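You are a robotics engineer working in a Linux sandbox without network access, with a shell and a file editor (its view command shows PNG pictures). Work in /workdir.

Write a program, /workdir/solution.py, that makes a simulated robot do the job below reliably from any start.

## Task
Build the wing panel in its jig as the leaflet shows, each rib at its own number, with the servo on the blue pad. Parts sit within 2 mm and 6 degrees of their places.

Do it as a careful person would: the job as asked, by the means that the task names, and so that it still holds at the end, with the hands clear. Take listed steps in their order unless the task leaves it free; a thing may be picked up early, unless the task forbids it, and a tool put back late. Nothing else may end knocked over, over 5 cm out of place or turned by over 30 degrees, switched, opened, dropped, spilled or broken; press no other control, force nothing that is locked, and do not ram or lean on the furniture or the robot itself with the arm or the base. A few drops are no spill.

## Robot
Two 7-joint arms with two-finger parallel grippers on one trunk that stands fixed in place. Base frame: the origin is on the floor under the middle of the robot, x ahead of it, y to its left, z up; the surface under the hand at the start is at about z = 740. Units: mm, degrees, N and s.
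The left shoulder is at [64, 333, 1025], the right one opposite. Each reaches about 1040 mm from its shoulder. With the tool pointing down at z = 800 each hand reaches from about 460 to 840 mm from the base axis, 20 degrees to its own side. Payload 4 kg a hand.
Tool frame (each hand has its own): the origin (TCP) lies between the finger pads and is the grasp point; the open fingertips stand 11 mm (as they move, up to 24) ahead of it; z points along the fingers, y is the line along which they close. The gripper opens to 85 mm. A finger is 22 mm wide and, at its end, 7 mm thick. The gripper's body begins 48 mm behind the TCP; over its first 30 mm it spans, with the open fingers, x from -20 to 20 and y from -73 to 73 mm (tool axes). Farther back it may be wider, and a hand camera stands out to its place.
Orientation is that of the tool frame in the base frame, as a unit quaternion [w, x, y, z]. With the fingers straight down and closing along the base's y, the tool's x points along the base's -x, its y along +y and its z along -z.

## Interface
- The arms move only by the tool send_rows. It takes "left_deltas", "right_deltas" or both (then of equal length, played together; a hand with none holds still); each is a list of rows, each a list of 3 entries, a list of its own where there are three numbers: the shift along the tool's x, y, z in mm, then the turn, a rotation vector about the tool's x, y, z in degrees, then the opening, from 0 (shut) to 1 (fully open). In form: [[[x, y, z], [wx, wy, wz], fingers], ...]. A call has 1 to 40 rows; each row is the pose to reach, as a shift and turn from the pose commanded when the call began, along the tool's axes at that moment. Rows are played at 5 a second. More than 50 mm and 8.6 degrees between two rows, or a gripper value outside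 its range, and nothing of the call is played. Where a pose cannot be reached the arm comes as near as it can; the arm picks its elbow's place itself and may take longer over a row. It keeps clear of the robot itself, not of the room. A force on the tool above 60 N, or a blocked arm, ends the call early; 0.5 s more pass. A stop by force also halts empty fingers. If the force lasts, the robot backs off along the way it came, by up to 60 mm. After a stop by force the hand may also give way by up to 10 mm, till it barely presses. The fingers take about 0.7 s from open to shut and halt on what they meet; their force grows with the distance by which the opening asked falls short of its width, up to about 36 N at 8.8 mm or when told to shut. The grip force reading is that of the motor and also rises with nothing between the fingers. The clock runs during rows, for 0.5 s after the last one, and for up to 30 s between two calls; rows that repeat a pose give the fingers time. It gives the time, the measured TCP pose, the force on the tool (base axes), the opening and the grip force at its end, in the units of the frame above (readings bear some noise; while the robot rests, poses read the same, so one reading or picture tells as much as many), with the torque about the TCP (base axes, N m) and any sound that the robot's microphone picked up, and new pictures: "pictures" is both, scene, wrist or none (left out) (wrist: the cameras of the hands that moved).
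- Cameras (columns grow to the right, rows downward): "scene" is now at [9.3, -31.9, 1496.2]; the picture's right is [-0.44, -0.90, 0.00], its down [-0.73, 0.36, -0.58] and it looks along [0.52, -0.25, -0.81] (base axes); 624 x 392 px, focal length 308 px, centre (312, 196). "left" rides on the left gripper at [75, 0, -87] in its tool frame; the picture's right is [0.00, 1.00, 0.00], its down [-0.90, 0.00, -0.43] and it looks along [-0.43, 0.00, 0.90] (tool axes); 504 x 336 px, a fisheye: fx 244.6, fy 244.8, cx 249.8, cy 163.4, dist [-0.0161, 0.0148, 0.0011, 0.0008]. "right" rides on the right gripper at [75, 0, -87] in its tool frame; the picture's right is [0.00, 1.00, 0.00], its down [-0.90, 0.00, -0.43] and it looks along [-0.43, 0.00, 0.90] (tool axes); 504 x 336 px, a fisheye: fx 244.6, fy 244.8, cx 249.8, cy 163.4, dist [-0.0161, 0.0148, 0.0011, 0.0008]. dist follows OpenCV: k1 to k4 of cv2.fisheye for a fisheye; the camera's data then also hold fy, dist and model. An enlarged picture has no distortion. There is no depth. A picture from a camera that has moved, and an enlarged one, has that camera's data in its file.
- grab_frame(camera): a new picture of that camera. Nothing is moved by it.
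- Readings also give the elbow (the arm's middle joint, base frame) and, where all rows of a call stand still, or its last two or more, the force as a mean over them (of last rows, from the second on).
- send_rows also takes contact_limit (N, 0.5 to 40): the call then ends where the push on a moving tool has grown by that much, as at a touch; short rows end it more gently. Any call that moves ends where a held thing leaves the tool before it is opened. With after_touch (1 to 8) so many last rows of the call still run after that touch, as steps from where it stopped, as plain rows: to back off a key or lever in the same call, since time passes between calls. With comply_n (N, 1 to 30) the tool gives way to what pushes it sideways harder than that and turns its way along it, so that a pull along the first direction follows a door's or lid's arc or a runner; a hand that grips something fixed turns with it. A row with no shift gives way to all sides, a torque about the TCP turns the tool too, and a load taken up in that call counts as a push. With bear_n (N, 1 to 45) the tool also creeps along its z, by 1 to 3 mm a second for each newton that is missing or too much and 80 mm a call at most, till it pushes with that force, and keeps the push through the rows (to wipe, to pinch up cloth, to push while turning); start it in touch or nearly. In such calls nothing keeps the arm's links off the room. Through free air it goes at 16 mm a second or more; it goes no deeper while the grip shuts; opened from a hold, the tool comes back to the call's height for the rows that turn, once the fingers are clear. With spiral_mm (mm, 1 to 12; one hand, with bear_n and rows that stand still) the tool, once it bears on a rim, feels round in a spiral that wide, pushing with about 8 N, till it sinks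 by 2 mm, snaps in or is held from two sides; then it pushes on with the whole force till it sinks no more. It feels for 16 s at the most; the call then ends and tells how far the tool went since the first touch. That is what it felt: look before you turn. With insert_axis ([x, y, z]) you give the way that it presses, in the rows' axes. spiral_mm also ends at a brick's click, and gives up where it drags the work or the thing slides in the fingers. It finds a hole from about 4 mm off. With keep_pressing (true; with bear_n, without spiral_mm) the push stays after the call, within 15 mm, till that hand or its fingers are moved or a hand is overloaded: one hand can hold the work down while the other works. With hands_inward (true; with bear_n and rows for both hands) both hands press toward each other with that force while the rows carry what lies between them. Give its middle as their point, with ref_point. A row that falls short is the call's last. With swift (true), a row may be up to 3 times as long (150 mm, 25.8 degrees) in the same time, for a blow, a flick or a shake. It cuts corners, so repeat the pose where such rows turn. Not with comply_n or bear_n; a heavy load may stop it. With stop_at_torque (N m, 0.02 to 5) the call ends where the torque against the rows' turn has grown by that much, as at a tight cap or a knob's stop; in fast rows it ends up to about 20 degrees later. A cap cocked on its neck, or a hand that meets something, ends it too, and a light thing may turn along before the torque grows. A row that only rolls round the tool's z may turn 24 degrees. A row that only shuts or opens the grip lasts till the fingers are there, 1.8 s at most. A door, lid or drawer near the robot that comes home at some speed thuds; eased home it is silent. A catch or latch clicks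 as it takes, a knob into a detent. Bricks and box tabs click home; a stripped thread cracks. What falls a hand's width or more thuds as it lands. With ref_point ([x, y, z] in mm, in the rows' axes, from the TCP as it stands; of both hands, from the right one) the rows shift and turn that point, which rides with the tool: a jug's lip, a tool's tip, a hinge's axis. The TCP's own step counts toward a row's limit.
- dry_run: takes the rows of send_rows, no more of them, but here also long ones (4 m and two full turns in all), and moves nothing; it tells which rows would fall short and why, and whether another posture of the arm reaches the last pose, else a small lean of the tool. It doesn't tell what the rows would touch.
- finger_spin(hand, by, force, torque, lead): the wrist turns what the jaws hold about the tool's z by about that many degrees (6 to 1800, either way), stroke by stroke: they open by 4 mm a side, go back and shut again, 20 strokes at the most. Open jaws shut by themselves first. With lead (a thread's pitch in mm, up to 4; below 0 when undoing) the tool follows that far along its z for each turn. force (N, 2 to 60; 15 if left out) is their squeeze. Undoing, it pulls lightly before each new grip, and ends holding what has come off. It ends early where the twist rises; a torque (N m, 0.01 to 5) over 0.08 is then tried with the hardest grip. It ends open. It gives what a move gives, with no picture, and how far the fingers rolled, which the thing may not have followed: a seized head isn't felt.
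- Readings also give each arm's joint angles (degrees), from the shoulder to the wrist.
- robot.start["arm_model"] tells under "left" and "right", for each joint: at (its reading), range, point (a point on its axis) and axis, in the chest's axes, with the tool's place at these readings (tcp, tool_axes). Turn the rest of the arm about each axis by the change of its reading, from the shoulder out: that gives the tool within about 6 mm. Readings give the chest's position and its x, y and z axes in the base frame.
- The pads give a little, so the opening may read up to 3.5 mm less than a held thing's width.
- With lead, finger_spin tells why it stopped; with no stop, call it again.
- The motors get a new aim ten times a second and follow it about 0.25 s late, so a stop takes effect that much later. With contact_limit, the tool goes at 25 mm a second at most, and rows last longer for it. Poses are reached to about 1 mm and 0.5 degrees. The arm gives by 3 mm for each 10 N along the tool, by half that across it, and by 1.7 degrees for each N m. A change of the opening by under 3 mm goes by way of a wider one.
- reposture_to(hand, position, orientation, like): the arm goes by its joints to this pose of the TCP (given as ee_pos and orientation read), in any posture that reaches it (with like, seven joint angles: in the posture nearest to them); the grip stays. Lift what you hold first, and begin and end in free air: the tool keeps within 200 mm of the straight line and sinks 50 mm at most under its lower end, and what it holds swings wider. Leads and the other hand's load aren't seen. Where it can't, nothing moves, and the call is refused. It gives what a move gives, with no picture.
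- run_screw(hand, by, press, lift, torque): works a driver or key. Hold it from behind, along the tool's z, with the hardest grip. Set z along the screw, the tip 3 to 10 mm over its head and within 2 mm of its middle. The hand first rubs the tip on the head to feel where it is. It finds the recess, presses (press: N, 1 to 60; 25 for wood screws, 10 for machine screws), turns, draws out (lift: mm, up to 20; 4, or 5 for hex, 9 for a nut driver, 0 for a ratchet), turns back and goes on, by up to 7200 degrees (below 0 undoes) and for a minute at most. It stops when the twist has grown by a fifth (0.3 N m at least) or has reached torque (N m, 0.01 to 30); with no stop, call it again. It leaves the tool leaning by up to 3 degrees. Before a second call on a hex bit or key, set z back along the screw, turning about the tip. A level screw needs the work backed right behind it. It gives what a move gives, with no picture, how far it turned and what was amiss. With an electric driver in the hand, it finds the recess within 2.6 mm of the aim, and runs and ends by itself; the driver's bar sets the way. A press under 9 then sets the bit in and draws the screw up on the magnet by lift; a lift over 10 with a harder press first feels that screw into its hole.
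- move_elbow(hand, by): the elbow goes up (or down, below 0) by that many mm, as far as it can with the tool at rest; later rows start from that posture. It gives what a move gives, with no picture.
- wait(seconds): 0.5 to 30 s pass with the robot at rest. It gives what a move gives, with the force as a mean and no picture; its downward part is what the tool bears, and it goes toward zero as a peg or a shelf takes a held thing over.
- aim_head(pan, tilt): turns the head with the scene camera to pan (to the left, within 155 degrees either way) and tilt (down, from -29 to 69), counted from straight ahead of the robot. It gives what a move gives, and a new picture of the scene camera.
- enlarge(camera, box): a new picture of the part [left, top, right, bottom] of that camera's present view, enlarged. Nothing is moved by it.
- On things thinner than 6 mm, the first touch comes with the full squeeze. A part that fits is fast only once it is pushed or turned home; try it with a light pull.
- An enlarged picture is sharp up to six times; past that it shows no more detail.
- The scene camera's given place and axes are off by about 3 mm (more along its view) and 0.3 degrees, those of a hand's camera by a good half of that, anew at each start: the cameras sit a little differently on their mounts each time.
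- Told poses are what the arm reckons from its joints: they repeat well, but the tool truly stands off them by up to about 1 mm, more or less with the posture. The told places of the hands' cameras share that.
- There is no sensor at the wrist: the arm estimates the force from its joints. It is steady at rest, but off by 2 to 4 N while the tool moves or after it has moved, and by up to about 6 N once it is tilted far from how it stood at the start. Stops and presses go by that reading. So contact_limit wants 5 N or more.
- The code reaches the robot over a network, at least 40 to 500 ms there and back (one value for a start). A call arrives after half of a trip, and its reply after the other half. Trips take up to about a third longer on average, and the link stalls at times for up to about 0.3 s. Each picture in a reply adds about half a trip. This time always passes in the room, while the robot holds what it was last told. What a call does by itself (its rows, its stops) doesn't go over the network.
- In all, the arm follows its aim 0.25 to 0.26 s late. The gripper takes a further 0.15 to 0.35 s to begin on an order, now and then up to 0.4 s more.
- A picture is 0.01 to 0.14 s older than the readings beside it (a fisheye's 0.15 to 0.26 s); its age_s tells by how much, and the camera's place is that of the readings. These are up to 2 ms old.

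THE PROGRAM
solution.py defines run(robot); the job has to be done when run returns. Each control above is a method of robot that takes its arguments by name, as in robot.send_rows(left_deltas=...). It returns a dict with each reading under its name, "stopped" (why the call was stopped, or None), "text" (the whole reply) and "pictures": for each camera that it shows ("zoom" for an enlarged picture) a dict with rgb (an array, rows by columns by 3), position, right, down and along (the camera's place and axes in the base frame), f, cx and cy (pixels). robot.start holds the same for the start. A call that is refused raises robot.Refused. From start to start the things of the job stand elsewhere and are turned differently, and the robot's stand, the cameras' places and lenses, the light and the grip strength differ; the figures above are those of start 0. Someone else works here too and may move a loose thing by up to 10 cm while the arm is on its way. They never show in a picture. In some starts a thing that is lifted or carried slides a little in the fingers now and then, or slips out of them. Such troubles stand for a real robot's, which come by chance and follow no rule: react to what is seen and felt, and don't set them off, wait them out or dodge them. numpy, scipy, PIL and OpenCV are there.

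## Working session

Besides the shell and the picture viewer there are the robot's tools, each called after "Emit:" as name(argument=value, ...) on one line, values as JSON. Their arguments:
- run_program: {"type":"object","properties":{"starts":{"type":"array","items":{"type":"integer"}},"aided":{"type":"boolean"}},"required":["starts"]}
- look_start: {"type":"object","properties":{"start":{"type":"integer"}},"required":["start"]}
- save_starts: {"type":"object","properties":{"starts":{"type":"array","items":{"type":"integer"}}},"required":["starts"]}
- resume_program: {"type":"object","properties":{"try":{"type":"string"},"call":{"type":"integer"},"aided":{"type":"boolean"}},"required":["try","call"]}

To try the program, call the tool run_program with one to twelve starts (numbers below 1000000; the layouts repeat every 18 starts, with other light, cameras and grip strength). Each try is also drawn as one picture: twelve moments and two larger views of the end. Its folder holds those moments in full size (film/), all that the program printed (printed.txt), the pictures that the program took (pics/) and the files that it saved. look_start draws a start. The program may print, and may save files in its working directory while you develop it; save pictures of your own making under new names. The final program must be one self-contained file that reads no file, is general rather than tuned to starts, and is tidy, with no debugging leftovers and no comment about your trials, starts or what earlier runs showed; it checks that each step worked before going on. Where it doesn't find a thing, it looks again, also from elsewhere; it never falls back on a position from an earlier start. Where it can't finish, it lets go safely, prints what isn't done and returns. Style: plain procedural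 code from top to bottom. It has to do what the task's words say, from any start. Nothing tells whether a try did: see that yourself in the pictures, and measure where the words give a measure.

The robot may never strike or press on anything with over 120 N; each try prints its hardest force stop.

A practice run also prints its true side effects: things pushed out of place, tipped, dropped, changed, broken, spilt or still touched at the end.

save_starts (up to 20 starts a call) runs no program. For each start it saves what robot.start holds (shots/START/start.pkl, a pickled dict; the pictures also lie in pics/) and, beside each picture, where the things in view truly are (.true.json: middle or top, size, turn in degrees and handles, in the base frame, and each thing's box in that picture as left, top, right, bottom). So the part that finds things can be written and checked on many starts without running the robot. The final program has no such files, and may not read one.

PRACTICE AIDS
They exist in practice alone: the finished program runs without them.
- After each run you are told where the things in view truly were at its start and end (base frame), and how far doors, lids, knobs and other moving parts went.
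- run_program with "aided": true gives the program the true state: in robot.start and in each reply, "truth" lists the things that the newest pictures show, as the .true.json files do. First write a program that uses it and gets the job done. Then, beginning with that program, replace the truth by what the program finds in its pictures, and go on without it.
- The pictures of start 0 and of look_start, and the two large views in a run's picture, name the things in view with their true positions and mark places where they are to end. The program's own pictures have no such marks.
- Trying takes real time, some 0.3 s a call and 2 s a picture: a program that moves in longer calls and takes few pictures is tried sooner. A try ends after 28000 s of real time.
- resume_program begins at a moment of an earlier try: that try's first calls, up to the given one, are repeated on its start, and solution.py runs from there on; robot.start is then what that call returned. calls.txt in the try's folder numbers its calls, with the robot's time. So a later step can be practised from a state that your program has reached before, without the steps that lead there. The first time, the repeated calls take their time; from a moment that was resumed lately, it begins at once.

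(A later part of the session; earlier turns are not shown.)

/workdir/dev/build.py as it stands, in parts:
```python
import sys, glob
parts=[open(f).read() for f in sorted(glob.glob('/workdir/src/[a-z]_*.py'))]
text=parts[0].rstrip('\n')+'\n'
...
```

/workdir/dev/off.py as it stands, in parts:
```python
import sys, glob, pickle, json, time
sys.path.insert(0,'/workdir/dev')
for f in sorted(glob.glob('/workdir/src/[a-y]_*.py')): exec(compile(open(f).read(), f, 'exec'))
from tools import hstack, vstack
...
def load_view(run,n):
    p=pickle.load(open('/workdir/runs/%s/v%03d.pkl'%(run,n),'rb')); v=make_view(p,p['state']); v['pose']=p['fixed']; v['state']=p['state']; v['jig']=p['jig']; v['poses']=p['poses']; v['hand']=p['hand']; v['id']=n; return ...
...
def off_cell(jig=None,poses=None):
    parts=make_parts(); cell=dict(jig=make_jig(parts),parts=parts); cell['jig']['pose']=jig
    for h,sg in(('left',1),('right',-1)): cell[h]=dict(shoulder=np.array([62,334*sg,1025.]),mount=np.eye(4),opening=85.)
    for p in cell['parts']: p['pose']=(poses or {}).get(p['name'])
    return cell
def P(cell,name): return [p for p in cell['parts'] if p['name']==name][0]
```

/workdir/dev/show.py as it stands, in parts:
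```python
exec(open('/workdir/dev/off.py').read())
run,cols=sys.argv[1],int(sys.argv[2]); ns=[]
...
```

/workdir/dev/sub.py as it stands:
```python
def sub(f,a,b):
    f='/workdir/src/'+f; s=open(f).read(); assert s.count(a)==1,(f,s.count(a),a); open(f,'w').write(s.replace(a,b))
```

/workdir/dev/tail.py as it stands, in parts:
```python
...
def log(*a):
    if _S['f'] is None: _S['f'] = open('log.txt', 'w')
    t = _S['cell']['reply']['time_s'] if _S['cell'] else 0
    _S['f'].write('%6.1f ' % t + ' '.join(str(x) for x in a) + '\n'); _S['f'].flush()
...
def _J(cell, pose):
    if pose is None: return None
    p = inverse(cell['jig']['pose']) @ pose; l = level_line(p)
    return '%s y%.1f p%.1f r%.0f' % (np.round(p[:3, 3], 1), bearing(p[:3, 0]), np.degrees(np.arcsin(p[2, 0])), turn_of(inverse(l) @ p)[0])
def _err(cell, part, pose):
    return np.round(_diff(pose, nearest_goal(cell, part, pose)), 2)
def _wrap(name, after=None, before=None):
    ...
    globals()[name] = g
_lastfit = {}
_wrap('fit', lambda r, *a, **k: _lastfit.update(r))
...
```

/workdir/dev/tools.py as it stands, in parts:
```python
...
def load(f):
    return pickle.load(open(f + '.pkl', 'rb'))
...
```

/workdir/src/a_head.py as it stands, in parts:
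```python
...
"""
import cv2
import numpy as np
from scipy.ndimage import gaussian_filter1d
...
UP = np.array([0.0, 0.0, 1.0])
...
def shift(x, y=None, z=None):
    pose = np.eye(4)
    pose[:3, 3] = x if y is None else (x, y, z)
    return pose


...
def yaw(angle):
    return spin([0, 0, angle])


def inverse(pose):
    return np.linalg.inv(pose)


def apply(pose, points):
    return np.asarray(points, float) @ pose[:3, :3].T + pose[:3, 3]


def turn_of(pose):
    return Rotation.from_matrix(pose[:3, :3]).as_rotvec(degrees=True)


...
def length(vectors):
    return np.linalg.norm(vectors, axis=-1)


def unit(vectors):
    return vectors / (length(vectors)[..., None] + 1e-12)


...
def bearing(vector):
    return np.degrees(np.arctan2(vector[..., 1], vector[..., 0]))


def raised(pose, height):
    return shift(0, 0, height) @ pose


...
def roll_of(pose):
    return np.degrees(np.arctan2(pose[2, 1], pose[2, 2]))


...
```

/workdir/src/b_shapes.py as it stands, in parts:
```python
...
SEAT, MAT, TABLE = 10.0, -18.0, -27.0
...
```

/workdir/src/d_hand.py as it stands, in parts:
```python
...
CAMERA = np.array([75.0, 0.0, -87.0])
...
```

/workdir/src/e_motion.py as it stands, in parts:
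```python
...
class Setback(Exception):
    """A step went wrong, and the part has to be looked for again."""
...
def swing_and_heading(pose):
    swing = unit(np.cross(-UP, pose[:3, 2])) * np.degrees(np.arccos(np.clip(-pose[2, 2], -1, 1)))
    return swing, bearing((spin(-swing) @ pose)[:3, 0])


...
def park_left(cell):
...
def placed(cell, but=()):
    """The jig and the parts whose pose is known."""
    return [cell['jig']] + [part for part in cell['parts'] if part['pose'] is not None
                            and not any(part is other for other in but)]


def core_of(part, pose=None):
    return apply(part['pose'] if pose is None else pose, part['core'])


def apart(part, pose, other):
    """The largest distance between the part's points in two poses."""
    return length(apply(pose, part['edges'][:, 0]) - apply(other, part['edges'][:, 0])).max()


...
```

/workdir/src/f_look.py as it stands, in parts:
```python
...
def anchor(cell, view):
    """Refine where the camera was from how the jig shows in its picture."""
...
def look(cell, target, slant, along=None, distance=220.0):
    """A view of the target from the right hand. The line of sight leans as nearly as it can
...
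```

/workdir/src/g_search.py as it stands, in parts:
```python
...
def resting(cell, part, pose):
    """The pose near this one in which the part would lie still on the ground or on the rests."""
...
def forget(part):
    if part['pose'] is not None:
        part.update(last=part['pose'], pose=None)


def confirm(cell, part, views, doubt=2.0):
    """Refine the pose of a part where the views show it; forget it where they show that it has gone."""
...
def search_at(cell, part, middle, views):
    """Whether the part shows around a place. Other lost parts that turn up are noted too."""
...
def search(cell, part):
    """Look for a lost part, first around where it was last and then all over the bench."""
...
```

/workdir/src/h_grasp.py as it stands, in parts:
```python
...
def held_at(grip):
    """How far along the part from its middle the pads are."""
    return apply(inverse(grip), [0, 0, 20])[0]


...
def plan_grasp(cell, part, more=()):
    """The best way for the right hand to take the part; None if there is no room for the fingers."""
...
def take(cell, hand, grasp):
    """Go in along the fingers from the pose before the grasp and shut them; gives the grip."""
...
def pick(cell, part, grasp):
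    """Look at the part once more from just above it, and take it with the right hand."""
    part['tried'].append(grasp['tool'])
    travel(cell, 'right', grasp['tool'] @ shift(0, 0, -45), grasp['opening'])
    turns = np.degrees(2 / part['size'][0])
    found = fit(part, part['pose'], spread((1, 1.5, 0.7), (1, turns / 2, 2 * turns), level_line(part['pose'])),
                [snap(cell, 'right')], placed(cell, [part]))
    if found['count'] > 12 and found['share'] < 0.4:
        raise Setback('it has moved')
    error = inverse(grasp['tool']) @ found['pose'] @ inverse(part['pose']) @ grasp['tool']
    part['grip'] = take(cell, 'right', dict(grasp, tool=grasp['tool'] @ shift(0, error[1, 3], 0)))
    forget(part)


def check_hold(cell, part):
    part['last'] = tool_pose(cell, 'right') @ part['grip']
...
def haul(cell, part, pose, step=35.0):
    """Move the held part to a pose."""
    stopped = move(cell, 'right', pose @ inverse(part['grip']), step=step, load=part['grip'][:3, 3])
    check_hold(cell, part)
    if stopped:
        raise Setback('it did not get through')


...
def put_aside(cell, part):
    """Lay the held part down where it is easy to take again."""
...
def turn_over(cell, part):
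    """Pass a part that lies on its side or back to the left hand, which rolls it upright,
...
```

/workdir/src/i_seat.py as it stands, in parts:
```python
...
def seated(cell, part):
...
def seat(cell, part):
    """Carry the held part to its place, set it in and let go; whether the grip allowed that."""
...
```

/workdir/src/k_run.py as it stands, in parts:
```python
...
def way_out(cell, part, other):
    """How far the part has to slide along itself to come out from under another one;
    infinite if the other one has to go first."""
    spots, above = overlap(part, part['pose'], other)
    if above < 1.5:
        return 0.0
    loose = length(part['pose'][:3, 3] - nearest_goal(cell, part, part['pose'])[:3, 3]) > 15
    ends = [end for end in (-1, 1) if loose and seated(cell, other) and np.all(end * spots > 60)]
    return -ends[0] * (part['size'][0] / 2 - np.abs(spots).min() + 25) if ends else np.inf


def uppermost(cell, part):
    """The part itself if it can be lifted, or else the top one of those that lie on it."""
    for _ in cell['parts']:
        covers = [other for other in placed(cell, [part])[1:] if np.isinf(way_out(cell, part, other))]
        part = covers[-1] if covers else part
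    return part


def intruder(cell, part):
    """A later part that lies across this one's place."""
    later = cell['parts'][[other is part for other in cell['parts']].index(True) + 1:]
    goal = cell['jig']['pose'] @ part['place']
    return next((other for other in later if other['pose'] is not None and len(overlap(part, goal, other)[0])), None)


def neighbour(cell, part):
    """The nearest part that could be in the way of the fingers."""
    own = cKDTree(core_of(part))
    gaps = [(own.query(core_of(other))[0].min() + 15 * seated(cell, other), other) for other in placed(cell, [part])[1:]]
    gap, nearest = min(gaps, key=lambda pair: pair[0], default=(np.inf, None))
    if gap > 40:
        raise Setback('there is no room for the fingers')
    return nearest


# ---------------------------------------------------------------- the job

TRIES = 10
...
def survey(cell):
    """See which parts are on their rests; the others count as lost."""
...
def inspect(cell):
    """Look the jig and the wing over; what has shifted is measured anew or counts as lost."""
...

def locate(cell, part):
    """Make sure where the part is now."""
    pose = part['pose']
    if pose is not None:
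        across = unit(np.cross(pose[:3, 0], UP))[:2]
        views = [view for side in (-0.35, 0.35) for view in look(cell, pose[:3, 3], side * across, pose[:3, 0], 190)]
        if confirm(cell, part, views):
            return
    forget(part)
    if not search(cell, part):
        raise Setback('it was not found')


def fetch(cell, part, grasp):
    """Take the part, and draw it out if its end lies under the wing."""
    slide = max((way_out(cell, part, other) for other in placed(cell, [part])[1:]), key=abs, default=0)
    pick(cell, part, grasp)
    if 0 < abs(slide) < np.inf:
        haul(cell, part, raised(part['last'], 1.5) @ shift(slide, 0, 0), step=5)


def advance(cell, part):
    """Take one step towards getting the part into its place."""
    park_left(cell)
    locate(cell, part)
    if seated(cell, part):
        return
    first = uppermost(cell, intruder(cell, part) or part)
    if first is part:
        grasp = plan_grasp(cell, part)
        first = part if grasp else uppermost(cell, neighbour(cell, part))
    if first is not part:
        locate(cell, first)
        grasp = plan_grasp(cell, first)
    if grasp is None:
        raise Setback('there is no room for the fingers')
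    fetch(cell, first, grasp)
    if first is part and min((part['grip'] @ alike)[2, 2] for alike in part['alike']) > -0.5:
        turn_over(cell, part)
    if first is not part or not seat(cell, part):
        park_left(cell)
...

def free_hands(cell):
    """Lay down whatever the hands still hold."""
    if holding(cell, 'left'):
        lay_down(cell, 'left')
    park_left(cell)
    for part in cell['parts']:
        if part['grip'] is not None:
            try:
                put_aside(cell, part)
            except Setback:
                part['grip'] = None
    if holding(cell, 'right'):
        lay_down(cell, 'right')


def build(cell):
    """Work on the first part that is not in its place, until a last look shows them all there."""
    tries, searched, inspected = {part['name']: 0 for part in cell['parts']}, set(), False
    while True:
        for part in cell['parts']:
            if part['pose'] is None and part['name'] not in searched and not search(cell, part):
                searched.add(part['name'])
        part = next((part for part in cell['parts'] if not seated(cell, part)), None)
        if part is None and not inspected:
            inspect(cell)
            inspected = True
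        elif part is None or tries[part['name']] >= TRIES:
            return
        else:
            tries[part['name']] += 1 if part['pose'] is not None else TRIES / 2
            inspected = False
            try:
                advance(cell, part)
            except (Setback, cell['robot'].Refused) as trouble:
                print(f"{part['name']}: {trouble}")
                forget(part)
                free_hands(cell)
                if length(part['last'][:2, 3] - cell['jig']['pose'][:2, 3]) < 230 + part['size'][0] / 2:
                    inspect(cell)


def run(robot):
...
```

```bash
cd /workdir; python3 - <<'EOF'
import sys; sys.path.insert(0,'/workdir/dev')
from sub import sub
sub('h_grasp.py',"""    if found['count'] > 12 and found['share'] < 0.4:
        raise Setback('it has moved')
    error = inverse(grasp['tool']) @ found['pose'] @ inverse(part['pose']) @ grasp['tool']
    part['grip'] = take(cell, 'right', dict(grasp, tool=grasp['tool'] @ shift(0, error[1, 3], 0)))
    forget(part)
""","""    error = inverse(grasp['tool']) @ found['pose'] @ inverse(part['pose']) @ grasp['tool']
    forget(part)
    if found['count'] > 12 and found['share'] < 0.4:
        raise Setback('it has moved')
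    part['grip'] = take(cell, 'right', dict(grasp, tool=grasp['tool'] @ shift(0, error[1, 3], 0)))
""")
s=open('src/k_run.py').read()
a=s.index('def neighbour'); b=s.index('# ---------------------------------------------------------------- the job')
s=s[:a]+'''def neighbour(cell, part):
    """The nearest part that could be in the way of the fingers."""
    own = cKDTree(core_of(part))
    gaps = [(own.query(core_of(other))[0].min() + 15 * seated(cell, other), other)
            for other in placed(cell, [part])[1:]]
    return min(gaps + [(40, None)], key=lambda pair: pair[0])[1]


'''+s[b:]
a=s.index('def locate'); b=s.index('def free_hands')
s=s[:a]+'''def locate(cell, part):
    """Make sure that the part is still where it was, and measure it from two sides."""
    pose = part['pose']
    across = unit(np.cross(pose[:3, 0], UP))[:2]
    views = [view for side in (-0.35, 0.35) for view in look(cell, pose[:3, 3], side * across, pose[:3, 0], 190)]
    if not confirm(cell, part, views):
        forget(part)
        raise Setback('it has moved')


def fetch(cell, part):
    """Take the part, or else what has to be moved before it; gives the one that is now held."""
    first = uppermost(cell, intruder(cell, part) or part)
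    for _ in range(2):
        if first is not part:
            locate(cell, first)
        grasp = plan_grasp(cell, first)
        if grasp is not None:
            slide = max((way_out(cell, first, other) for other in placed(cell, [first])[1:]), key=abs, default=0)
            pick(cell, first, grasp)
            if 0 < abs(slide) < np.inf:
                haul(cell, first, raised(first['last'], 1.5) @ shift(slide, 0, 0), step=5)
            return first
        first = uppermost(cell, neighbour(cell, first) or first)
    forget(part)
    raise Setback('there is no room for the fingers')


def advance(cell, part):
    """Set the part in its place, or else do what has to come before that."""
    park_left(cell)
    locate(cell, part)
    if seated(cell, part):
        return
    held = fetch(cell, part)
    if held is part and min((part['grip'] @ alike)[2, 2] for alike in part['alike']) > -0.5:
        turn_over(cell, part)
    if held is not part or not seat(cell, part):
        park_left(cell)
        put_aside(cell, held)


'''+s[b:]
a=s.index('def build'); b=s.index('def run')
s=s[:a]+'''def build(cell):
    """Find what is lost and work on the first part that is not in its place, until a last
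    look shows them all there or a part has had its tries."""
    tries, vain_searches, inspected = Counter(), Counter(), False
    while True:
        lost = next((part for part in cell['parts'] if part['pose'] is None and vain_searches[part['name']] < 2), None)
        part = next((part for part in cell['parts'] if not seated(cell, part)), None)
        if lost is not None:
            vain_searches[lost['name']] += not search(cell, lost)
        elif part is None and not inspected:
            inspect(cell)
            inspected = True
        elif part is None or part['pose'] is None or tries[part['name']] == TRIES:
            return
        else:
            tries[part['name']] += 1
            inspected = False
            try:
                advance(cell, part)
            except (Setback, cell['robot'].Refused) as trouble:
                print(f"{part['name']}: {trouble}")
                free_hands(cell)
                inspect(cell)


'''+s[b:]
open('src/k_run.py','w').write(s)
sub('a_head.py','import cv2\n','from collections import Counter\n\nimport cv2\n')
s=open('dev/off.py').read()
s=s.replace("[a-y]_*.py","[a-z]_*.py")
open('dev/off.py','w').write(s)
EOF
cat > dev/t_lay.py <<'EOF'
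exec(open('/workdir/dev/off.py').read())
NAMES={'leading edge strip':'leading edge','dark comb spar':'dark comb','red comb spar':'red comb','trailing edge strip':'trailing edge','carbon spar':'carbon spar'}
def truth_cell(start):
    things={}
    for cam in ('scene','left','right'):
        for t in json.load(open('/workdir/shots/%d/pics/000_%s.true.json'%(start,cam)))['things']:
            things[(t['name'],tuple(t['centre']))]=t
    things=list(things.values())
    r1=[t for t in things if t['name']=='wing rib' and abs(t['size'][1]-170)<1][0]
    J=shift(r1['centre'][0]-102,r1['centre'][1]-305,767)
    cell=off_cell(J)
    for p in cell['parts']: p['pose']=J@p['rack']
    st=sorted([t for t in things if 'stringer' in t['name']],key=lambda t:-t['centre'][1])
    out=[]
    for t in things:
        n=NAMES.get(t['name']) or ('servo' if 'servo' in t['name'] else None)
        if 'stringer' in t['name']: n='front stringer' if t is st[0] else 'rear stringer'
        if not n: continue
        p=P(cell,n); pose=shift(t['centre'])@yaw(t['yaw']+(180 if n in('leading edge','trailing edge') else 0)+(90 if n=='servo' else 0))
        if length(pose[:3,3]-p['pose'][:3,3])>4:
            p['pose']=resting(cell,p,pose); out.append((p,t))
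    return cell,out
def Js(cell,pose):
    p=inverse(cell['jig']['pose'])@pose
    return '%s y%.1f p%.1f r%.0f'%(np.round(p[:3,3],1),bearing(p[:3,0]),np.degrees(np.arcsin(p[2,0])),roll_of(p))
if __name__=='__main__':
  for start in map(int,sys.argv[1:]):
    cell,out=truth_cell(start); print('== start',start,cell['jig']['pose'][:2,3])
    for p,t in out: print('   ',p['name'],Js(cell,p['pose']),'true z',t['centre'][2]-767,'tilt',t['tilt'])
    for p in cell['parts']:
        t0=time.time()
        first=uppermost(cell,intruder(cell,p) or p)
        g=plan_grasp(cell,first)
        if first is not p: print('    FIRST',first['name'],'for',p['name'])
        if g is None: print('   NONE',p['name'],'%.0fs'%(time.time()-t0))
        elif g['cost']>2 or any(p is q for q,_ in out): print('   ',p['name'],'cost %.1f open %.1f at %.0f'%(g['cost'],g['opening'],held_at(g['grip'])),g['grounded'],'h%.0f s%.0f'%(swing_and_heading(g['tool'])[1],length(swing_and_heading(g['tool'])[0])),'%.0fs'%(time.time()-t0))
        p['pose']=cell['jig']['pose']@p['place']
EOF
timeout 550 python3 dev/t_lay.py $(seq 0 17)
```

```text
== start 0 [ 520. -280.]
    rib 7 cost 2.2 open 15.0 at 1 False h0 s0 1s
== start 1 [ 520. -330.]
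    dark comb [-176.  -166.   -20.5] y89.0 p0.0 r0 true z -20.0 tilt 0
    carbon spar [ -17.  -366.   -15.5] y5.0 p0.0 r0 true z -16.0 tilt 0
    rear stringer [ 130. -497.  -25.] y178.0 p0.0 r0 true z -25.0 tilt 0
    front stringer [  20. -422.   -4.] y-180.0 p0.0 r0 true z -4.0 tilt 0
    dark comb cost 1.1 open 13.0 at -0 True h-91 s0 0s
    rib 7 cost 2.2 open 15.0 at 1 False h0 s0 1s
    carbon spar cost 0.9 open 17.0 at 19 True h5 s0 0s
    front stringer cost 0.9 open 16.0 at -19 False h0 s0 0s
    rear stringer cost 2.7 open 16.0 at 20 True h178 s10 0s
== start 2 [ 520. -330.]
    rear stringer [  49. -526.  -25.] y1.0 p0.0 r0 true z -25.0 tilt 0
    front stringer [  20. -422.   -4.] y-180.0 p0.0 r0 true z -4.0 tilt 0
    rib 7 cost 2.2 open 15.0 at 1 False h0 s0 1s
    front stringer cost 0.9 open 16.0 at -19 False h0 s0 0s
    rear stringer cost 1.8 open 16.0 at 18 True h1 s8 0s
== start 3 [ 520. -380.]
    rib 7 cost 2.2 open 15.0 at 1 False h0 s0 1s
== start 4 [ 470. -280.]
    carbon spar [  79.  -453.   -17.2] y-16.0 p-2.4 r0 true z -17.0 tilt 8
    rear stringer [  74.  -468.   -18.8] y-20.0 p-2.1 r0 true z -19.0 tilt 6
    rib 7 cost 2.2 open 15.0 at 1 False h0 s0 1s
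    carbon spar cost 2.5 open 13.0 at 19 False h-16 s2 0s
    rear stringer cost 0.8 open 16.0 at 19 False h-20 s2 0s
== start 5 [ 570. -380.]
    rear stringer [ 100. -505.  -25.] y-7.0 p0.0 r0 true z -25.0 tilt 0
    front stringer [  20. -422.   -4.] y-180.0 p0.0 r0 true z -4.0 tilt 0
    rib 7 cost 2.1 open 15.0 at 1 False h0 s0 1s
    front stringer cost 0.9 open 16.0 at 19 False h0 s0 0s
    rear stringer cost 4.3 open 16.0 at -49 True h-7 s16 0s
== start 6 [ 620. -280.]
    rear stringer [  49.  -500.   -20.2] y157.0 p1.6 r0 true z -20.0 tilt 4
    rib 2 cost 2.0 open 15.0 at -15 False h-0 s16 0s
    rib 4 cost 2.0 open 15.0 at -9 False h-0 s16 0s
    rib 7 cost 2.2 open 15.0 at 1 False h0 s0 1s
    rear stringer cost 1.6 open 16.0 at 20 False h-23 s6 0s
== start 7 [ 570. -330.]
    trailing edge [  60.  -500.   -24.5] y168.0 p0.0 r0 true z -25.0 tilt 0
    trailing edge cost 3.3 open 30.0 at 0 True h-12 s8 0s
    rib 7 cost 2.2 open 15.0 at 1 False h0 s0 1s
== start 8 [ 620. -330.]
    carbon spar [ 114.  -425.   -15.5] y159.0 p0.0 r0 true z -16.0 tilt 0
    front stringer [  64.  -444.   -16.5] y167.0 p2.8 r0 true z -17.0 tilt 11
    rear stringer [  43.  -448.   -17.3] y-13.0 p-2.5 r0 true z -17.0 tilt 10
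    rib 7 cost 2.2 open 15.0 at 1 False h0 s0 1s
    carbon spar cost 2.8 open 17.0 at 11 True h-21 s16 0s
    front stringer cost 26.7 open 17.7 at 162 True h-12 s45 1s
    rear stringer cost 1.7 open 16.0 at -20 True h-13 s5 0s
== start 9 [ 520. -280.]
    front stringer [ -14. -427.  -16.] y-12.0 p0.0 r0 true z -16.0 tilt 0
    rear stringer [  17. -530.  -25.] y162.0 p0.0 r0 true z -25.0 tilt 0
    rib 7 cost 2.2 open 15.0 at 1 False h0 s0 1s
    front stringer cost 0.8 open 12.0 at -19 True h-12 s0 0s
    rear stringer cost 0.8 open 16.0 at -19 True h-18 s0 0s
== start 10 [ 520. -280.]
    rear stringer [  59.  -444.   -16.5] y164.0 p2.8 r0 true z -17.0 tilt 10
    rib 7 cost 2.2 open 15.0 at 1 False h0 s0 1s
    rear stringer cost 0.8 open 16.0 at 19 True h-16 s3 0s
== start 11 [ 420. -280.]
    front stringer [  23. -533.  -25.] y24.0 p0.0 r0 true z -25.0 tilt 0
    rear stringer [  63. -543.  -25.] y-155.0 p0.0 r0 true z -25.0 tilt 0
    rib 7 cost 2.3 open 15.0 at 1 False h0 s0 1s
    front stringer cost 1.1 open 12.0 at 19 True h24 s0 0s
    rear stringer cost 1.1 open 16.0 at -19 True h25 s0 0s
== start 12 [ 420. -330.]
    red comb [  21.  -517.   -22.5] y169.0 p0.0 r0 true z -23.0 tilt 0
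    red comb cost 0.6 open 15.0 at -9 True h-11 s0 0s
    rib 7 cost 2.3 open 15.0 at 1 False h0 s0 1s
== start 13 [ 520. -380.]
    rear stringer [  53. -500.  -25.] y4.0 p0.0 r0 true z -25.0 tilt 0
    rib 7 cost 2.2 open 15.0 at 1 False h0 s0 1s
    rear stringer cost 1.9 open 16.0 at -20 True h4 s8 0s
== start 14 [ 420. -230.]
    dark comb [  66.  -488.   -20.5] y-6.0 p0.0 r0 true z -20.0 tilt 0
    dark comb cost 0.6 open 17.0 at 9 False h-6 s0 0s
    rib 7 cost 2.3 open 15.0 at 1 False h0 s0 1s
== start 15 [ 620. -330.]
    rear stringer [  27. -479.  -25.] y-7.0 p0.0 r0 true z -25.0 tilt 0
    front stringer [  20. -422.   -4.] y180.0 p0.0 r0 true z -4.0 tilt 0
    rib 7 cost 2.2 open 15.0 at 1 False h0 s0 1s
    front stringer cost 0.9 open 16.0 at 19 False h-0 s0 0s
    rear stringer cost 1.8 open 16.0 at -20 True h-7 s8 0s
== start 16 [ 520. -280.]
    dark comb [ 113.  -477.   -20.5] y15.0 p0.0 r0 true z -20.0 tilt 0
    dark comb cost 0.7 open 17.0 at -10 False h15 s0 0s
    rib 7 cost 2.2 open 15.0 at 1 False h0 s0 1s
== start 17 [ 520. -280.]
    carbon spar [ 111.  -389.   -15.5] y10.0 p0.0 r0 true z -16.0 tilt 0
    rear stringer [  24. -541.  -25.] y-22.0 p0.0 r0 true z -25.0 tilt 0
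    front stringer [  20. -422.   -4.] y-180.0 p0.0 r0 true z -4.0 tilt 0
    rib 7 cost 2.2 open 15.0 at 1 False h0 s0 1s
    FIRST front stringer for carbon spar
    carbon spar cost 0.9 open 16.0 at -19 False h0 s0 0s
    front stringer cost 0.9 open 16.0 at -19 False h0 s0 0s
    rear stringer cost 0.8 open 16.0 at 19 True h-22 s0 0s
```

```bash
cd /workdir; python3 - <<'EOF'
import sys; sys.path.insert(0,'/workdir/dev')
from sub import sub
sub('k_run.py',"if loose and seated(cell, other) and np.all(end * spots > 60)]","if loose and (above > 8 or seated(cell, other)) and np.all(end * spots > 60)]")
EOF
for r in 014_start12 014_start7 014_start1 014_start4; do echo == $r; grep -E 'view|SEARCH|match' runs/$r/log.txt | awk '$1<260' | sed -e 's/  */ /g' | awk '{ if ($2=="view") printf "%s%s ", $3, ($5=="zoom"?"z":""); else print "\n" $0}' | cut -c1-140 | grep -v '^$' | head -24; done
```

```text
== 014_start12
1 2 3 4 5 6 7 8 
 56.6 SEARCH red comb
9 10 11 12 
 74.0 match ['red comb'] 5 -> red comb 0.91 0.91 [ 15.5 -508.7 -19.3] y168.6 p0.3 r-151
13 14z 15 16z 
 94.5 match ['red comb'] 1 -> red comb 0.51 0.51 [ 17.8 -511.9 -18.7] y169.1 p0.0 r-156
 94.5 SEARCHED red comb True [ 17.8 -511.9 -18.7] y169.1 p0.0 r-156
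 94.5 SEARCH servo
17 18 19 20 
 123.4 match ['servo'] 1 -> servo 0.85 0.85 [-120.2 148.8 -11.2] y47.9 p0.8 r-0
21 22z 23 24z 
 137.3 match ['servo'] 1 -> servo 0.77 0.77 [-120.2 148.8 -11.3] y47.9 p-0.7 r-0
 137.3 SEARCHED servo True [-120.2 148.8 -11.3] y47.9 p-0.7 r-0
 137.3 SEARCH front stringer
25 26 27 28 
 159.7 match ['front stringer'] 3 -> front stringer 0.80 0.80 [ 17.1 -392. -1. ] y0.0 p-0.2 r-10
29 30z 31 32z 
 172.9 match ['front stringer'] 1 -> front stringer 0.70 0.70 [ 19.1 -393.1 -1.1] y-0.1 p-0.1 r-44
 172.9 SEARCHED front stringer True [ 19.1 -393.1 -1.1] y-0.1 p-0.1 r-44
33 34 35 36 37 38z 39 40z 41 42z 43 44z 45 46 47 48 49 50 
== 014_start7
1 2 3 4 5 6 7 8 
 62.3 SEARCH trailing edge
9 10 11 12 
 81.9 match ['trailing edge'] 9 -> trailing edge 0.87 0.87 [ 60.5 -497.8 -23.3] y-11.5 p0.2 r172
13 14z 15 16z 
 110.2 match ['trailing edge'] 1 -> trailing edge 0.79 0.79 [ 60.6 -500.2 -26.2] y-11.7 p-0.1 r172
 110.2 SEARCHED trailing edge True [ 60.6 -500.2 -26.2] y-11.7 p-0.1 r172
 110.2 SEARCH servo
17 18 19 20 
 141.1 match ['servo'] 1 -> servo 0.78 0.78 [-158.4 86.5 -11.4] y32.0 p0.6 r-0
21 22z 23 24z 
 154.4 match ['servo'] 1 -> servo 0.70 0.70 [-158. 86.3 -12. ] y31.5 p0.1 r-0
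 154.4 SEARCHED servo True [-158. 86.3 -12. ] y31.5 p0.1 r-0
25 26 27 28 29 30z 31 32z 33 34z 35 36z 37 38z 39 40 41 42 43 44z 45 46z 47 48z 49 50z 51 52z 
== 014_start1
1 2 3 4 5 6 7 8 
 57.5 SEARCH dark comb
9 10 11 12 
 75.2 match ['dark comb'] 7 -> dark comb 0.67 0.67 [-171.7 -259.7 -15.7] y89.0 p-0.4 r-133
13 14z 15 16z 
 96.3 match ['dark comb'] 1 -> dark comb 0.48 0.51 [-173.1 -260.2 -17.8] y89.5 p-0.8 r46
 96.3 SEARCHED dark comb True [-173.1 -260.2 -17.8] y89.5 p-0.8 r46
 96.3 SEARCH servo
17 18 19 20 
 112.8 match ['servo'] 1 -> servo 0.85 0.85 [-122.5 147.9 -11. ] y35.6 p0.9 r-0
21 22z 23 24z 
 124.5 match ['servo'] 1 -> servo 0.80 0.80 [-122.1 147.6 -11.6] y35.6 p-0.6 r-0
 124.5 SEARCHED servo True [-122.1 147.6 -11.6] y35.6 p-0.6 r-0
 124.5 SEARCH carbon spar
25 26 27 28 
 147.0 match ['carbon spar'] 5 -> carbon spar 0.75 0.75 [ -15.3 -365.1 -14.1] y-175.1 p0.1 r-0
29 30z 31 32z 
 158.0 match ['carbon spar'] 1 -> carbon spar 0.77 0.77 [ -17.9 -365.6 -14.3] y-175.0 p-0.1 r-1
 158.0 SEARCHED carbon spar True [ -17.9 -365.6 -14.3] y-175.0 p-0.1 r-1
 158.0 SEARCH front stringer
33 34 35 36 
 180.4 match ['front stringer'] 3 -> front stringer 0.78 0.78 [ 130. -496.1 -23.7] y177.5 p-0.0 r4
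37 38z 39 40z 
 196.4 match ['front stringer'] 1 -> front stringer 0.79 0.79 [ 128.8 -496.8 -24.4] y177.6 p-0.1 r-8
== 014_start4
1 2 3 4 5 6 7 8 
 58.3 SEARCH red comb
9 10 11 12 
 76.5 match ['red comb'] 14 -> red comb 0.74 0.74 [ 19.9 -290.8 -0.2] y179.9 p0.2 r-175
13 14z 15 16z 
 102.4 match ['red comb'] 1 -> red comb 0.68 0.68 [ 19.5 -290.7 -0.8] y-179.9 p-0.1 r2
 102.4 SEARCHED red comb True [ 19.5 -290.7 -0.8] y-179.9 p-0.1 r2
 102.4 SEARCH servo
17 18 19 20 
 128.3 match ['servo'] 1 -> servo 0.76 0.76 [-109.7 97. -6.5] y0.2 p-15.2 r0
21 22z 23 24z 
 139.7 match ['servo'] 1 -> servo 0.72 0.72 [-109.4 96.7 -6.7] y-0.1 p-19.2 r-0
 139.7 SEARCHED servo True [-109.4 96.7 -6.7] y-0.1 p-19.2 r-0
 139.7 SEARCH carbon spar
25 26 27 28 
 162.2 match ['carbon spar'] 4 -> carbon spar 0.63 0.66 [ 76.9 -451.1 -19.4] y163.5 p1.7 r-3
29 30z 31 32z 
 175.8 match ['carbon spar'] 1 -> carbon spar 0.66 0.66 [ 77.7 -451.5 -15.8] y163.4 p2.4 r57
 175.8 SEARCHED carbon spar True [ 77.7 -451.5 -15.8] y163.4 p2.4 r57
 175.8 SEARCH front stringer
33 34 35 36 
 198.7 match ['front stringer'] 4 -> front stringer 0.70 0.70 [ 39.4 -454.9 -17.3] y160.5 p1.7 r-4
37 38z 39 40z 
 213.2 match ['front stringer', 'rear stringer'] 1 -> front stringer 0.64 0.64 [ 39.2 -455.9 -16. ] y160.4 p2.0 r48
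```

```bash
cd /workdir; cat > dev/t_srch.py <<'EOF'
import sys; args=sys.argv[1:]; __name__='x'
exec(open('/workdir/dev/t_lay.py').read())
import re
def LV(run,n):
    v=load_view(run,n); return v
for run in args:
    start=int(run.split('start')[1])
    tc,out=truth_cell(start%18)
    lines=open('/workdir/runs/%s/log.txt'%run).read().split('\n')
    segs=[]; cur=None
    for l in lines:
        w=l.split()
        if len(w)<2: continue
        if w[1]=='=====': break
        if w[1]=='SEARCH': cur=dict(name=' '.join(w[2:]),views=[]); segs.append(cur)
        if w[1]=='view' and cur: cur['views'].append(int(w[2]))
    cell=off_cell(LV(run,5)['jig'])
    print('==',run)
    for p,t in out: print('   truth',p['name'],Js(tc,p['pose']))
    it=iter([5,6,7,8]); look=lambda *a,**k:[anchor(cell,LV(run,next(it)))]
    _m=match
    def match(*a,**k):
        r=_m(*a,**k); R.append(r); return r
    R=[]
    survey(cell)
    print('   survey', ' '.join('%.2f/%.2f'%(r['share'],r['colour']) for r in R),'lost',[p['name'] for p in cell['parts'] if p['pose'] is None])
    match=_m
    for s in segs:
        p=P(cell,s['name']); t0=time.time()
        if p['pose'] is not None: print('   skip',s['name']); continue
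        vs=[anchor(cell,LV(run,n)) for n in s['views'][:8]]
        calls=[]
        def close_views(c,part,pose):
            calls.append(pose); return vs[4:]
        _id=identify
        def identify(*a):
            r=_id(*a); print('      rough',Js(cell,calls[-1]),'->',r['part']['name'],'%.2f %.2f %.2f'%(r['score'],r['share'],r['colour']),Js(cell,r['pose'])); return r
        last=np.clip(apply(inverse(cell['jig']['pose']), p['last'][:3, 3])[:2], (-120, -520), (110, 340))
        ok=search_at(cell,p,last,vs[:4]); identify=_id
        print('   search',s['name'],ok,ok and Js(cell,p['pose']),'%.0fs'%(time.time()-t0))
EOF
(timeout 570 python3 dev/t_srch.py 014_start12 014_start7 014_start1 > /tmp/a.txt 2>&1 &  timeout 570 python3 dev/t_srch.py 014_start4 014_start10 014_start17 > /tmp/b.txt 2>&1; wait); cat /tmp/a.txt /tmp/b.txt
```

```text
== 014_start12
   truth red comb [  21.  -517.   -22.5] y169.0 p0.0 r0
   survey 0.72/0.98 0.14/0.00 0.87/0.84 0.85/1.00 0.68/1.00 0.65/0.99 0.70/1.00 0.69/0.96 0.69/1.00 0.70/1.00 0.65/0.98 0.67/1.00 0.59/1.00 0.75/0.78 0.81/1.00 0.73/1.00 lost ['red comb', 'servo']
      rough [  20.8 -512.   -21.4] y168.0 p1.1 r29 -> red comb 0.61 0.61 0.99 [  20.9 -516.5  -22.5] y168.9 p-0.0 r0
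   search red comb True [  20.9 -516.5  -22.5] y168.9 p-0.0 r0 33s
      rough [-120.2  148.8  -12. ] y47.7 p-0.0 r-0 -> servo 0.73 0.73 1.00 [-120.5  148.9  -12. ] y47.5 p-0.0 r0
   search servo True [-120.5  148.9  -12. ] y47.5 p-0.0 r0 9s
   skip front stringer
== 014_start7
   truth trailing edge [  60.  -500.   -24.5] y168.0 p0.0 r0
   survey 0.78/0.89 0.70/0.89 0.91/0.84 0.10/0.03 0.75/0.98 0.72/0.88 0.74/0.98 0.76/0.90 0.71/0.86 0.71/0.99 0.70/0.94 0.73/0.98 0.69/0.95 0.78/0.83 0.73/1.00 0.76/1.00 lost ['trailing edge', 'servo']
      rough [  60.1 -499.1  -24.5] y168.2 p0.0 r0 -> trailing edge 0.75 0.75 1.00 [  60.5 -499.7  -24.5] y168.4 p-0.0 r0
   search trailing edge True [  60.5 -499.7  -24.5] y168.4 p-0.0 r0 29s
      rough [-158.4   86.5  -12. ] y31.9 p0.0 r-0 -> servo 0.68 0.68 1.00 [-158.9   86.2  -12. ] y31.9 p0.0 r0
   search servo True [-158.9   86.2  -12. ] y31.9 p0.0 r0 11s
== 014_start1
   truth dark comb [-176.  -166.   -20.5] y89.0 p0.0 r0
   truth carbon spar [ -17.  -366.   -15.5] y5.0 p0.0 r0
   truth rear stringer [ 130. -497.  -25.] y178.0 p0.0 r0
   truth front stringer [  20. -422.   -4.] y-180.0 p0.0 r0
   survey 0.18/0.06 0.75/0.93 0.88/0.77 0.85/1.00 0.76/0.99 0.72/0.93 0.73/1.00 0.73/0.94 0.74/0.99 0.74/1.00 0.71/0.95 0.73/0.98 0.68/0.98 0.24/0.20 0.30/0.00 0.72/1.00 lost ['dark comb', 'servo', 'carbon spar', 'front stringer']
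      rough [-174.5 -228.1  -21.1] y89.2 p-0.3 r-150 -> dark comb 0.74 0.74 0.68 [-175.1 -165.1  -20.5] y89.0 p-0.0 r0
   search dark comb True [-175.1 -165.1  -20.5] y89.0 p-0.0 r0 32s
      rough [-122.5  147.9  -12. ] y35.5 p0.0 r-0 -> servo 0.74 0.74 1.00 [-122.4  148.   -12. ] y35.8 p-0.0 r-0
   search servo True [-122.4  148.   -12. ] y35.8 p-0.0 r-0 10s
      rough [ -16.1 -365.1  -14.4] y4.9 p-0.0 r-0 -> carbon spar 0.77 0.77 0.84 [ -18.  -365.6  -15.5] y5.0 p-0.0 r-0
   search carbon spar True [ -18.  -365.6  -15.5] y5.0 p-0.0 r-0 18s
      rough [ 130.1 -496.   -25. ] y177.4 p0.0 r0 -> front stringer 0.72 0.72 0.99 [ 128.6 -496.9  -25. ] y177.5 p-0.0 r0
   search front stringer True [ 128.6 -496.9  -25. ] y177.5 p-0.0 r0 14s
== 014_start4
   truth carbon spar [  79.  -453.   -17.2] y-16.0 p-2.4 r0
   truth rear stringer [  74.  -468.   -18.8] y-20.0 p-2.1 r0
   survey 0.67/0.98 0.72/1.00 0.87/0.87 0.81/1.00 0.64/0.94 0.65/0.93 0.66/0.99 0.65/0.94 0.64/1.00 0.64/1.00 0.62/0.98 0.66/0.99 0.59/0.97 0.09/0.00 0.82/0.99 0.32/0.07 lost ['servo', 'carbon spar', 'rear stringer']
   skip red comb
      rough [-109.7   97.    -7.3] y0.1 p-11.3 r0 -> servo 0.60 0.60 0.99 [-110.1   96.7   -7.3] y-179.6 p11.3 r-0
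   search servo True [-110.1   96.7   -7.3] y-179.6 p11.3 r-0 13s
      rough [  79.2 -451.8  -16.9] y-16.4 p-2.5 r0 -> carbon spar 0.64 0.64 0.89 [  77.8 -452.1  -17.1] y-16.4 p-2.5 r90
   search carbon spar True [  77.8 -452.1  -17.1] y-16.4 p-2.5 r90 25s
   skip front stringer
      rough [  74.1 -467.   -18.8] y160.4 p2.1 r0 -> rear stringer 0.67 0.67 0.95 [  74.2 -467.7  -18.8] y160.5 p2.1 r-0
   search rear stringer True [  74.2 -467.7  -18.8] y160.5 p2.1 r-0 22s
== 014_start10
   truth rear stringer [  59.  -444.   -16.5] y164.0 p2.8 r0
   survey 0.78/0.94 0.73/0.87 0.89/0.79 0.80/1.00 0.73/0.98 0.74/0.92 0.77/1.00 0.73/0.95 0.70/0.98 0.72/1.00 0.72/0.98 0.69/0.98 0.68/0.99 0.79/0.80 0.74/1.00 0.34/0.09 lost ['servo', 'rear stringer']
      rough [-161.8  146.7  -11.9] y91.1 p0.4 r-22 -> servo 0.67 0.72 1.00 [-162.4  147.   -12.1] y91.1 p0.1 r-22
   search servo True [-162.4  147.   -12.1] y91.1 p0.1 r-22 11s
      rough [  56.4 -442.7  -15.1] y164.5 p3.3 r-0 -> rear stringer 0.70 0.70 0.92 [  57.7 -443.7  -16.5] y164.5 p2.8 r-0
   search rear stringer True [  57.7 -443.7  -16.5] y164.5 p2.8 r-0 25s
== 014_start17
   truth carbon spar [ 111.  -389.   -15.5] y10.0 p0.0 r0
   truth rear stringer [  24. -541.  -25.] y-22.0 p0.0 r0
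   truth front stringer [  20. -422.   -4.] y-180.0 p0.0 r0
   survey 0.78/0.96 0.77/0.95 0.92/0.83 0.82/1.00 0.77/1.00 0.74/0.97 0.78/1.00 0.77/0.99 0.75/0.99 0.75/0.99 0.75/0.98 0.75/0.98 0.69/0.98 0.12/0.02 0.36/0.00 0.83/0.98 lost ['servo', 'carbon spar', 'front stringer']
      rough [-123.7   78.4   -5.9] y166.7 p2.2 r-12 -> servo 0.74 0.79 1.00 [-123.9   78.3   -6.2] y-13.1 p-3.5 r13
   search servo True [-123.9   78.3   -6.2] y-13.1 p-3.5 r13 15s
      rough [ 110.9 -388.3  -15.5] y9.5 p-0.0 r0 -> carbon spar 0.81 0.81 0.96 [ 109.5 -388.9  -15.5] y9.6 p-0.0 r-0
   search carbon spar True [ 109.5 -388.9  -15.5] y9.6 p-0.0 r-0 19s
      rough [  22.8 -540.7  -25. ] y-22.2 p-0.0 r-0 -> front stringer 0.84 0.84 1.00 [  22.  -540.9  -25. ] y-22.0 p-0.0 r0
   search front stringer True [  22.  -540.9  -25. ] y-22.0 p-0.0 r0 19s
```

```bash
cd /workdir; cat > dev/t_conf.py <<'EOF'
import sys; args=sys.argv[1:]; __name__='x'
exec(open('/workdir/dev/t_lay.py').read())
for run in args:
    lines=open('/workdir/runs/%s/log.txt'%run).read().split('\n')
    vs=[]; out=[]
    for l in lines:
        w=l.split()
        if len(w)<2: continue
        if w[1]=='view': vs.append(int(w[2]))
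        if w[1]=='SEAT' and 'True' in w[2:5]:
            name=' '.join(w[2:w.index('True')])
            v=[load_view(run,n) for n in vs[-2:]]
            cell=off_cell(v[0]['jig'],v[0]['poses']); p=P(cell,name)
            v=[anchor(cell,x) for x in v]
            f=match(cell,p,p['pose'],v,(1,1,1),3.0); p['pose']=f['pose']
            out.append('%s %.2f/%.2f%s'%(name[:2]+name[-1],f['share'],f['colour'],'' if seated(cell,p) else ' NOTSEATED'))
    print(run,' '.join(out))
EOF
(timeout 570 python3 dev/t_conf.py 014_start{0,1,2,4,6} > /tmp/a.txt 2>&1 &  timeout 570 python3 dev/t_conf.py 014_start{7,10,13,17} > /tmp/b.txt 2>&1; wait); cat /tmp/a.txt /tmp/b.txt
python3 - <<'EOF'
s=open('/workdir/dev/tail.py').read()
a=s.index("_lastfit = {}")
s=s[:a]+'''_lastfit = {}; _lastmatch = {}
_wrap('fit', lambda r, *a, **k: _lastfit.update(r))
_wrap('match', lambda r, *a, **k: _lastmatch.update(r))
_wrap('anchor', lambda r, *a: log('   anchor %.2f %d' % (_lastfit['share'], _lastfit['count'])) if _lastfit['share'] < 0.6 else None)
_wrap('confirm', lambda r, cell, part, *a, **k: log('  confirm', part['name'], r, '%.2f/%.2f %d' % (_lastmatch['share'], _lastmatch['colour'], _lastmatch['count']), _J(cell, part['pose']), 'S' * int(seated(cell, part))))
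_wrap('identify', lambda r, cell, parts, pose, *a: log('  identify', _J(cell, pose), '->', r['part']['name'], '%.2f %.2f/%.2f' % (r['score'], r['share'], r['colour']), _J(cell, r.get('pose'))))
_wrap('search', lambda r, cell, part, *a: log('SEARCHED', part['name'], r, _J(cell, part['pose'])), lambda cell, part, *a: log('SEARCH', part['name'], _J(cell, part['last'])))
_wrap('plan_grasp', lambda r, cell, part, *a, **k: log('  grasp', part['name'], r and ('cost %.1f open %.1f w %.1f' % (r['cost'], r['opening'], r['width']), bool(r['grounded']), np.round(apply(inverse(r['grip']), [0, 0, 24]), 1), 'h%.0f s%.0f' % (swing_and_heading(r['tool'])[1], length(swing_and_heading(r['tool'])[0])))))
_wrap('measure_held', lambda r, cell, part, tool, grip, *a: log('  held', '%.2f %d' % (_lastfit['share'], _lastfit['count']), 'err', _err(cell, part, tool @ r), 'tip', np.round(apply(inverse(r), [0, 0, 24]), 1), 'chg %.1f' % apart(part, r, grip)))
_wrap('lower', lambda r, cell, part, *a: log(' LOWER', part['name'], r))
for _n in ('take', 'pick', 'haul', 'check_hold', 'fetch', 'locate'): _wrap(_n)
_wrap('put_aside', lambda r, cell, part: log('PUTASIDE', part['name'], _J(cell, part['pose'])))
_wrap('turn_over', lambda r, cell, part: log('TURNED', part['name']), lambda cell, part: log('TURN', part['name']))
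_wrap('lay_down', None, lambda cell, hand: log('LAYDOWN', hand))
_wrap('inspect', lambda r, cell: log('INSPECTED unseated', [p['name'] for p in cell['parts'] if not seated(cell, p)][:3], 'lost', [p['name'] for p in cell['parts'] if p['pose'] is None]), lambda cell: log('INSPECT'))
_wrap('seat', lambda r, cell, part: log(' SEAT', part['name'], r, part['pose'] is not None and _err(cell, part, part['pose']), seated(cell, part)))
_wrap('advance', None, lambda cell, part: log('=====', part['name']))
_wrap('find_jig', lambda r, cell: log('FINDJIG', r, cell['jig']['pose'] is not None and cell['jig']['pose'][:3, 3]))
_wrap('calibrate', lambda r, cell: log('JIG', cell['jig']['pose'][:3, 3], turn_of(cell['jig']['pose']), 'mount', apply(cell['right']['mount'], CAMERA) - CAMERA))
'''
open('/workdir/dev/tail.py','w').write(s)
EOF
```

```text
014_start0 dab 0.90/0.82 reb 0.90/0.99 lee 0.79/0.73 tre 0.74/0.90 ri1 0.83/0.54 ri2 0.83/0.91 ri3 0.81/0.75 ri4 0.81/0.63 ri5 0.80/0.53 ri6 0.82/0.40 ri7 0.81/0.48 ri8 0.79/0.52 ri9 0.80/0.52 seo 0.78/1.00 car 0.81/0.38 frr 0.91/0.46 rer 0.87/0.72
014_start1 dab 0.90/0.95 reb 0.88/1.00 lee 0.77/0.99 tre 0.73/0.99 ri1 0.81/0.71 ri2 0.82/0.98 ri3 0.80/0.99 ri4 0.81/0.96 ri5 0.81/0.79 ri6 0.80/0.60 ri7 0.81/0.61 ri8 0.81/0.78 ri9 0.80/0.69 seo 0.72/1.00 car 0.81/0.43
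014_start2 dab 0.88/0.95 reb 0.88/0.98 lee 0.75/0.98 tre 0.71/0.99 ri1 0.83/0.72 ri2 0.83/0.96 ri3 0.80/0.93 ri4 0.82/0.92 ri5 0.82/0.86 ri6 0.81/0.44 ri7 0.81/0.46 ri8 0.81/0.51 ri9 0.79/0.62 seo 0.83/1.00 car 0.82/0.39 frr 0.72/0.47 NOTSEATED frr 0.90/0.91 rer 0.83/0.93
014_start4 dab 0.78/0.96 reb 0.75/1.00 lee 0.68/0.99 tre 0.64/0.98 ri1 0.74/0.82 ri2 0.73/0.96 ri3 0.71/0.97 ri4 0.72/0.88 ri5 0.70/0.78 ri6 0.73/0.62 ri7 0.71/0.76 ri8 0.74/0.72 ri9 0.71/0.90 seo 0.78/1.00 car 0.62/0.36 NOTSEATED
014_start6 dab 0.87/0.96 reb 0.87/0.98 lee 0.75/0.99 tre 0.69/0.99 ri1 0.83/0.79 ri2 0.83/0.96 ri3 0.80/0.89 ri4 0.81/0.53 ri5 0.83/0.55 ri6 0.81/0.29 ri7 0.79/0.35 ri8 0.82/0.48 ri9 0.77/0.63 seo 0.82/1.00 car 0.79/0.46 frr 0.74/0.51 NOTSEATED frr 0.89/0.86 rer 0.82/0.91
014_start7 dab 0.83/0.93 reb 0.78/0.99 lee 0.75/0.92
014_start10 dab 0.91/0.92 reb 0.90/0.98 lee 0.78/0.99 tre 0.73/0.98 ri1 0.81/0.60 ri2 0.82/0.81 ri3 0.82/0.89 ri4 0.85/0.93 ri5 0.82/0.76 ri6 0.80/0.61 ri7 0.81/0.58 ri8 0.79/0.75 ri9 0.80/0.86 seo 0.78/1.00 car 0.84/0.36 frr 0.74/0.49 NOTSEATED
014_start13 dab 0.87/0.95 reb 0.89/1.00 lee 0.77/0.99 tre 0.71/0.98 ri1 0.80/0.63 ri2 0.81/0.98 ri3 0.80/0.98 ri4 0.82/0.94 ri5 0.79/0.85 ri6 0.80/0.56 ri7 0.77/0.61 ri8 0.78/0.82 ri9 0.77/0.90 seo 0.78/1.00 car 0.81/0.43 frr 0.73/0.48 NOTSEATED frr 0.72/0.47 NOTSEATED rer 0.85/0.91
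014_start17 dab 0.92/0.79 reb 0.92/0.99 lee 0.82/0.66 tre 0.76/0.68 ri1 0.84/0.54 ri2 0.85/0.81 ri3 0.84/0.89 ri4 0.84/0.73 ri5 0.81/0.61 ri6 0.82/0.29 ri7 0.81/0.45 ri8 0.83/0.59 ri9 0.81/0.62 seo 0.77/1.00 car 0.86/0.42 frr 0.75/0.49 NOTSEATED rer 0.93/0.52
```

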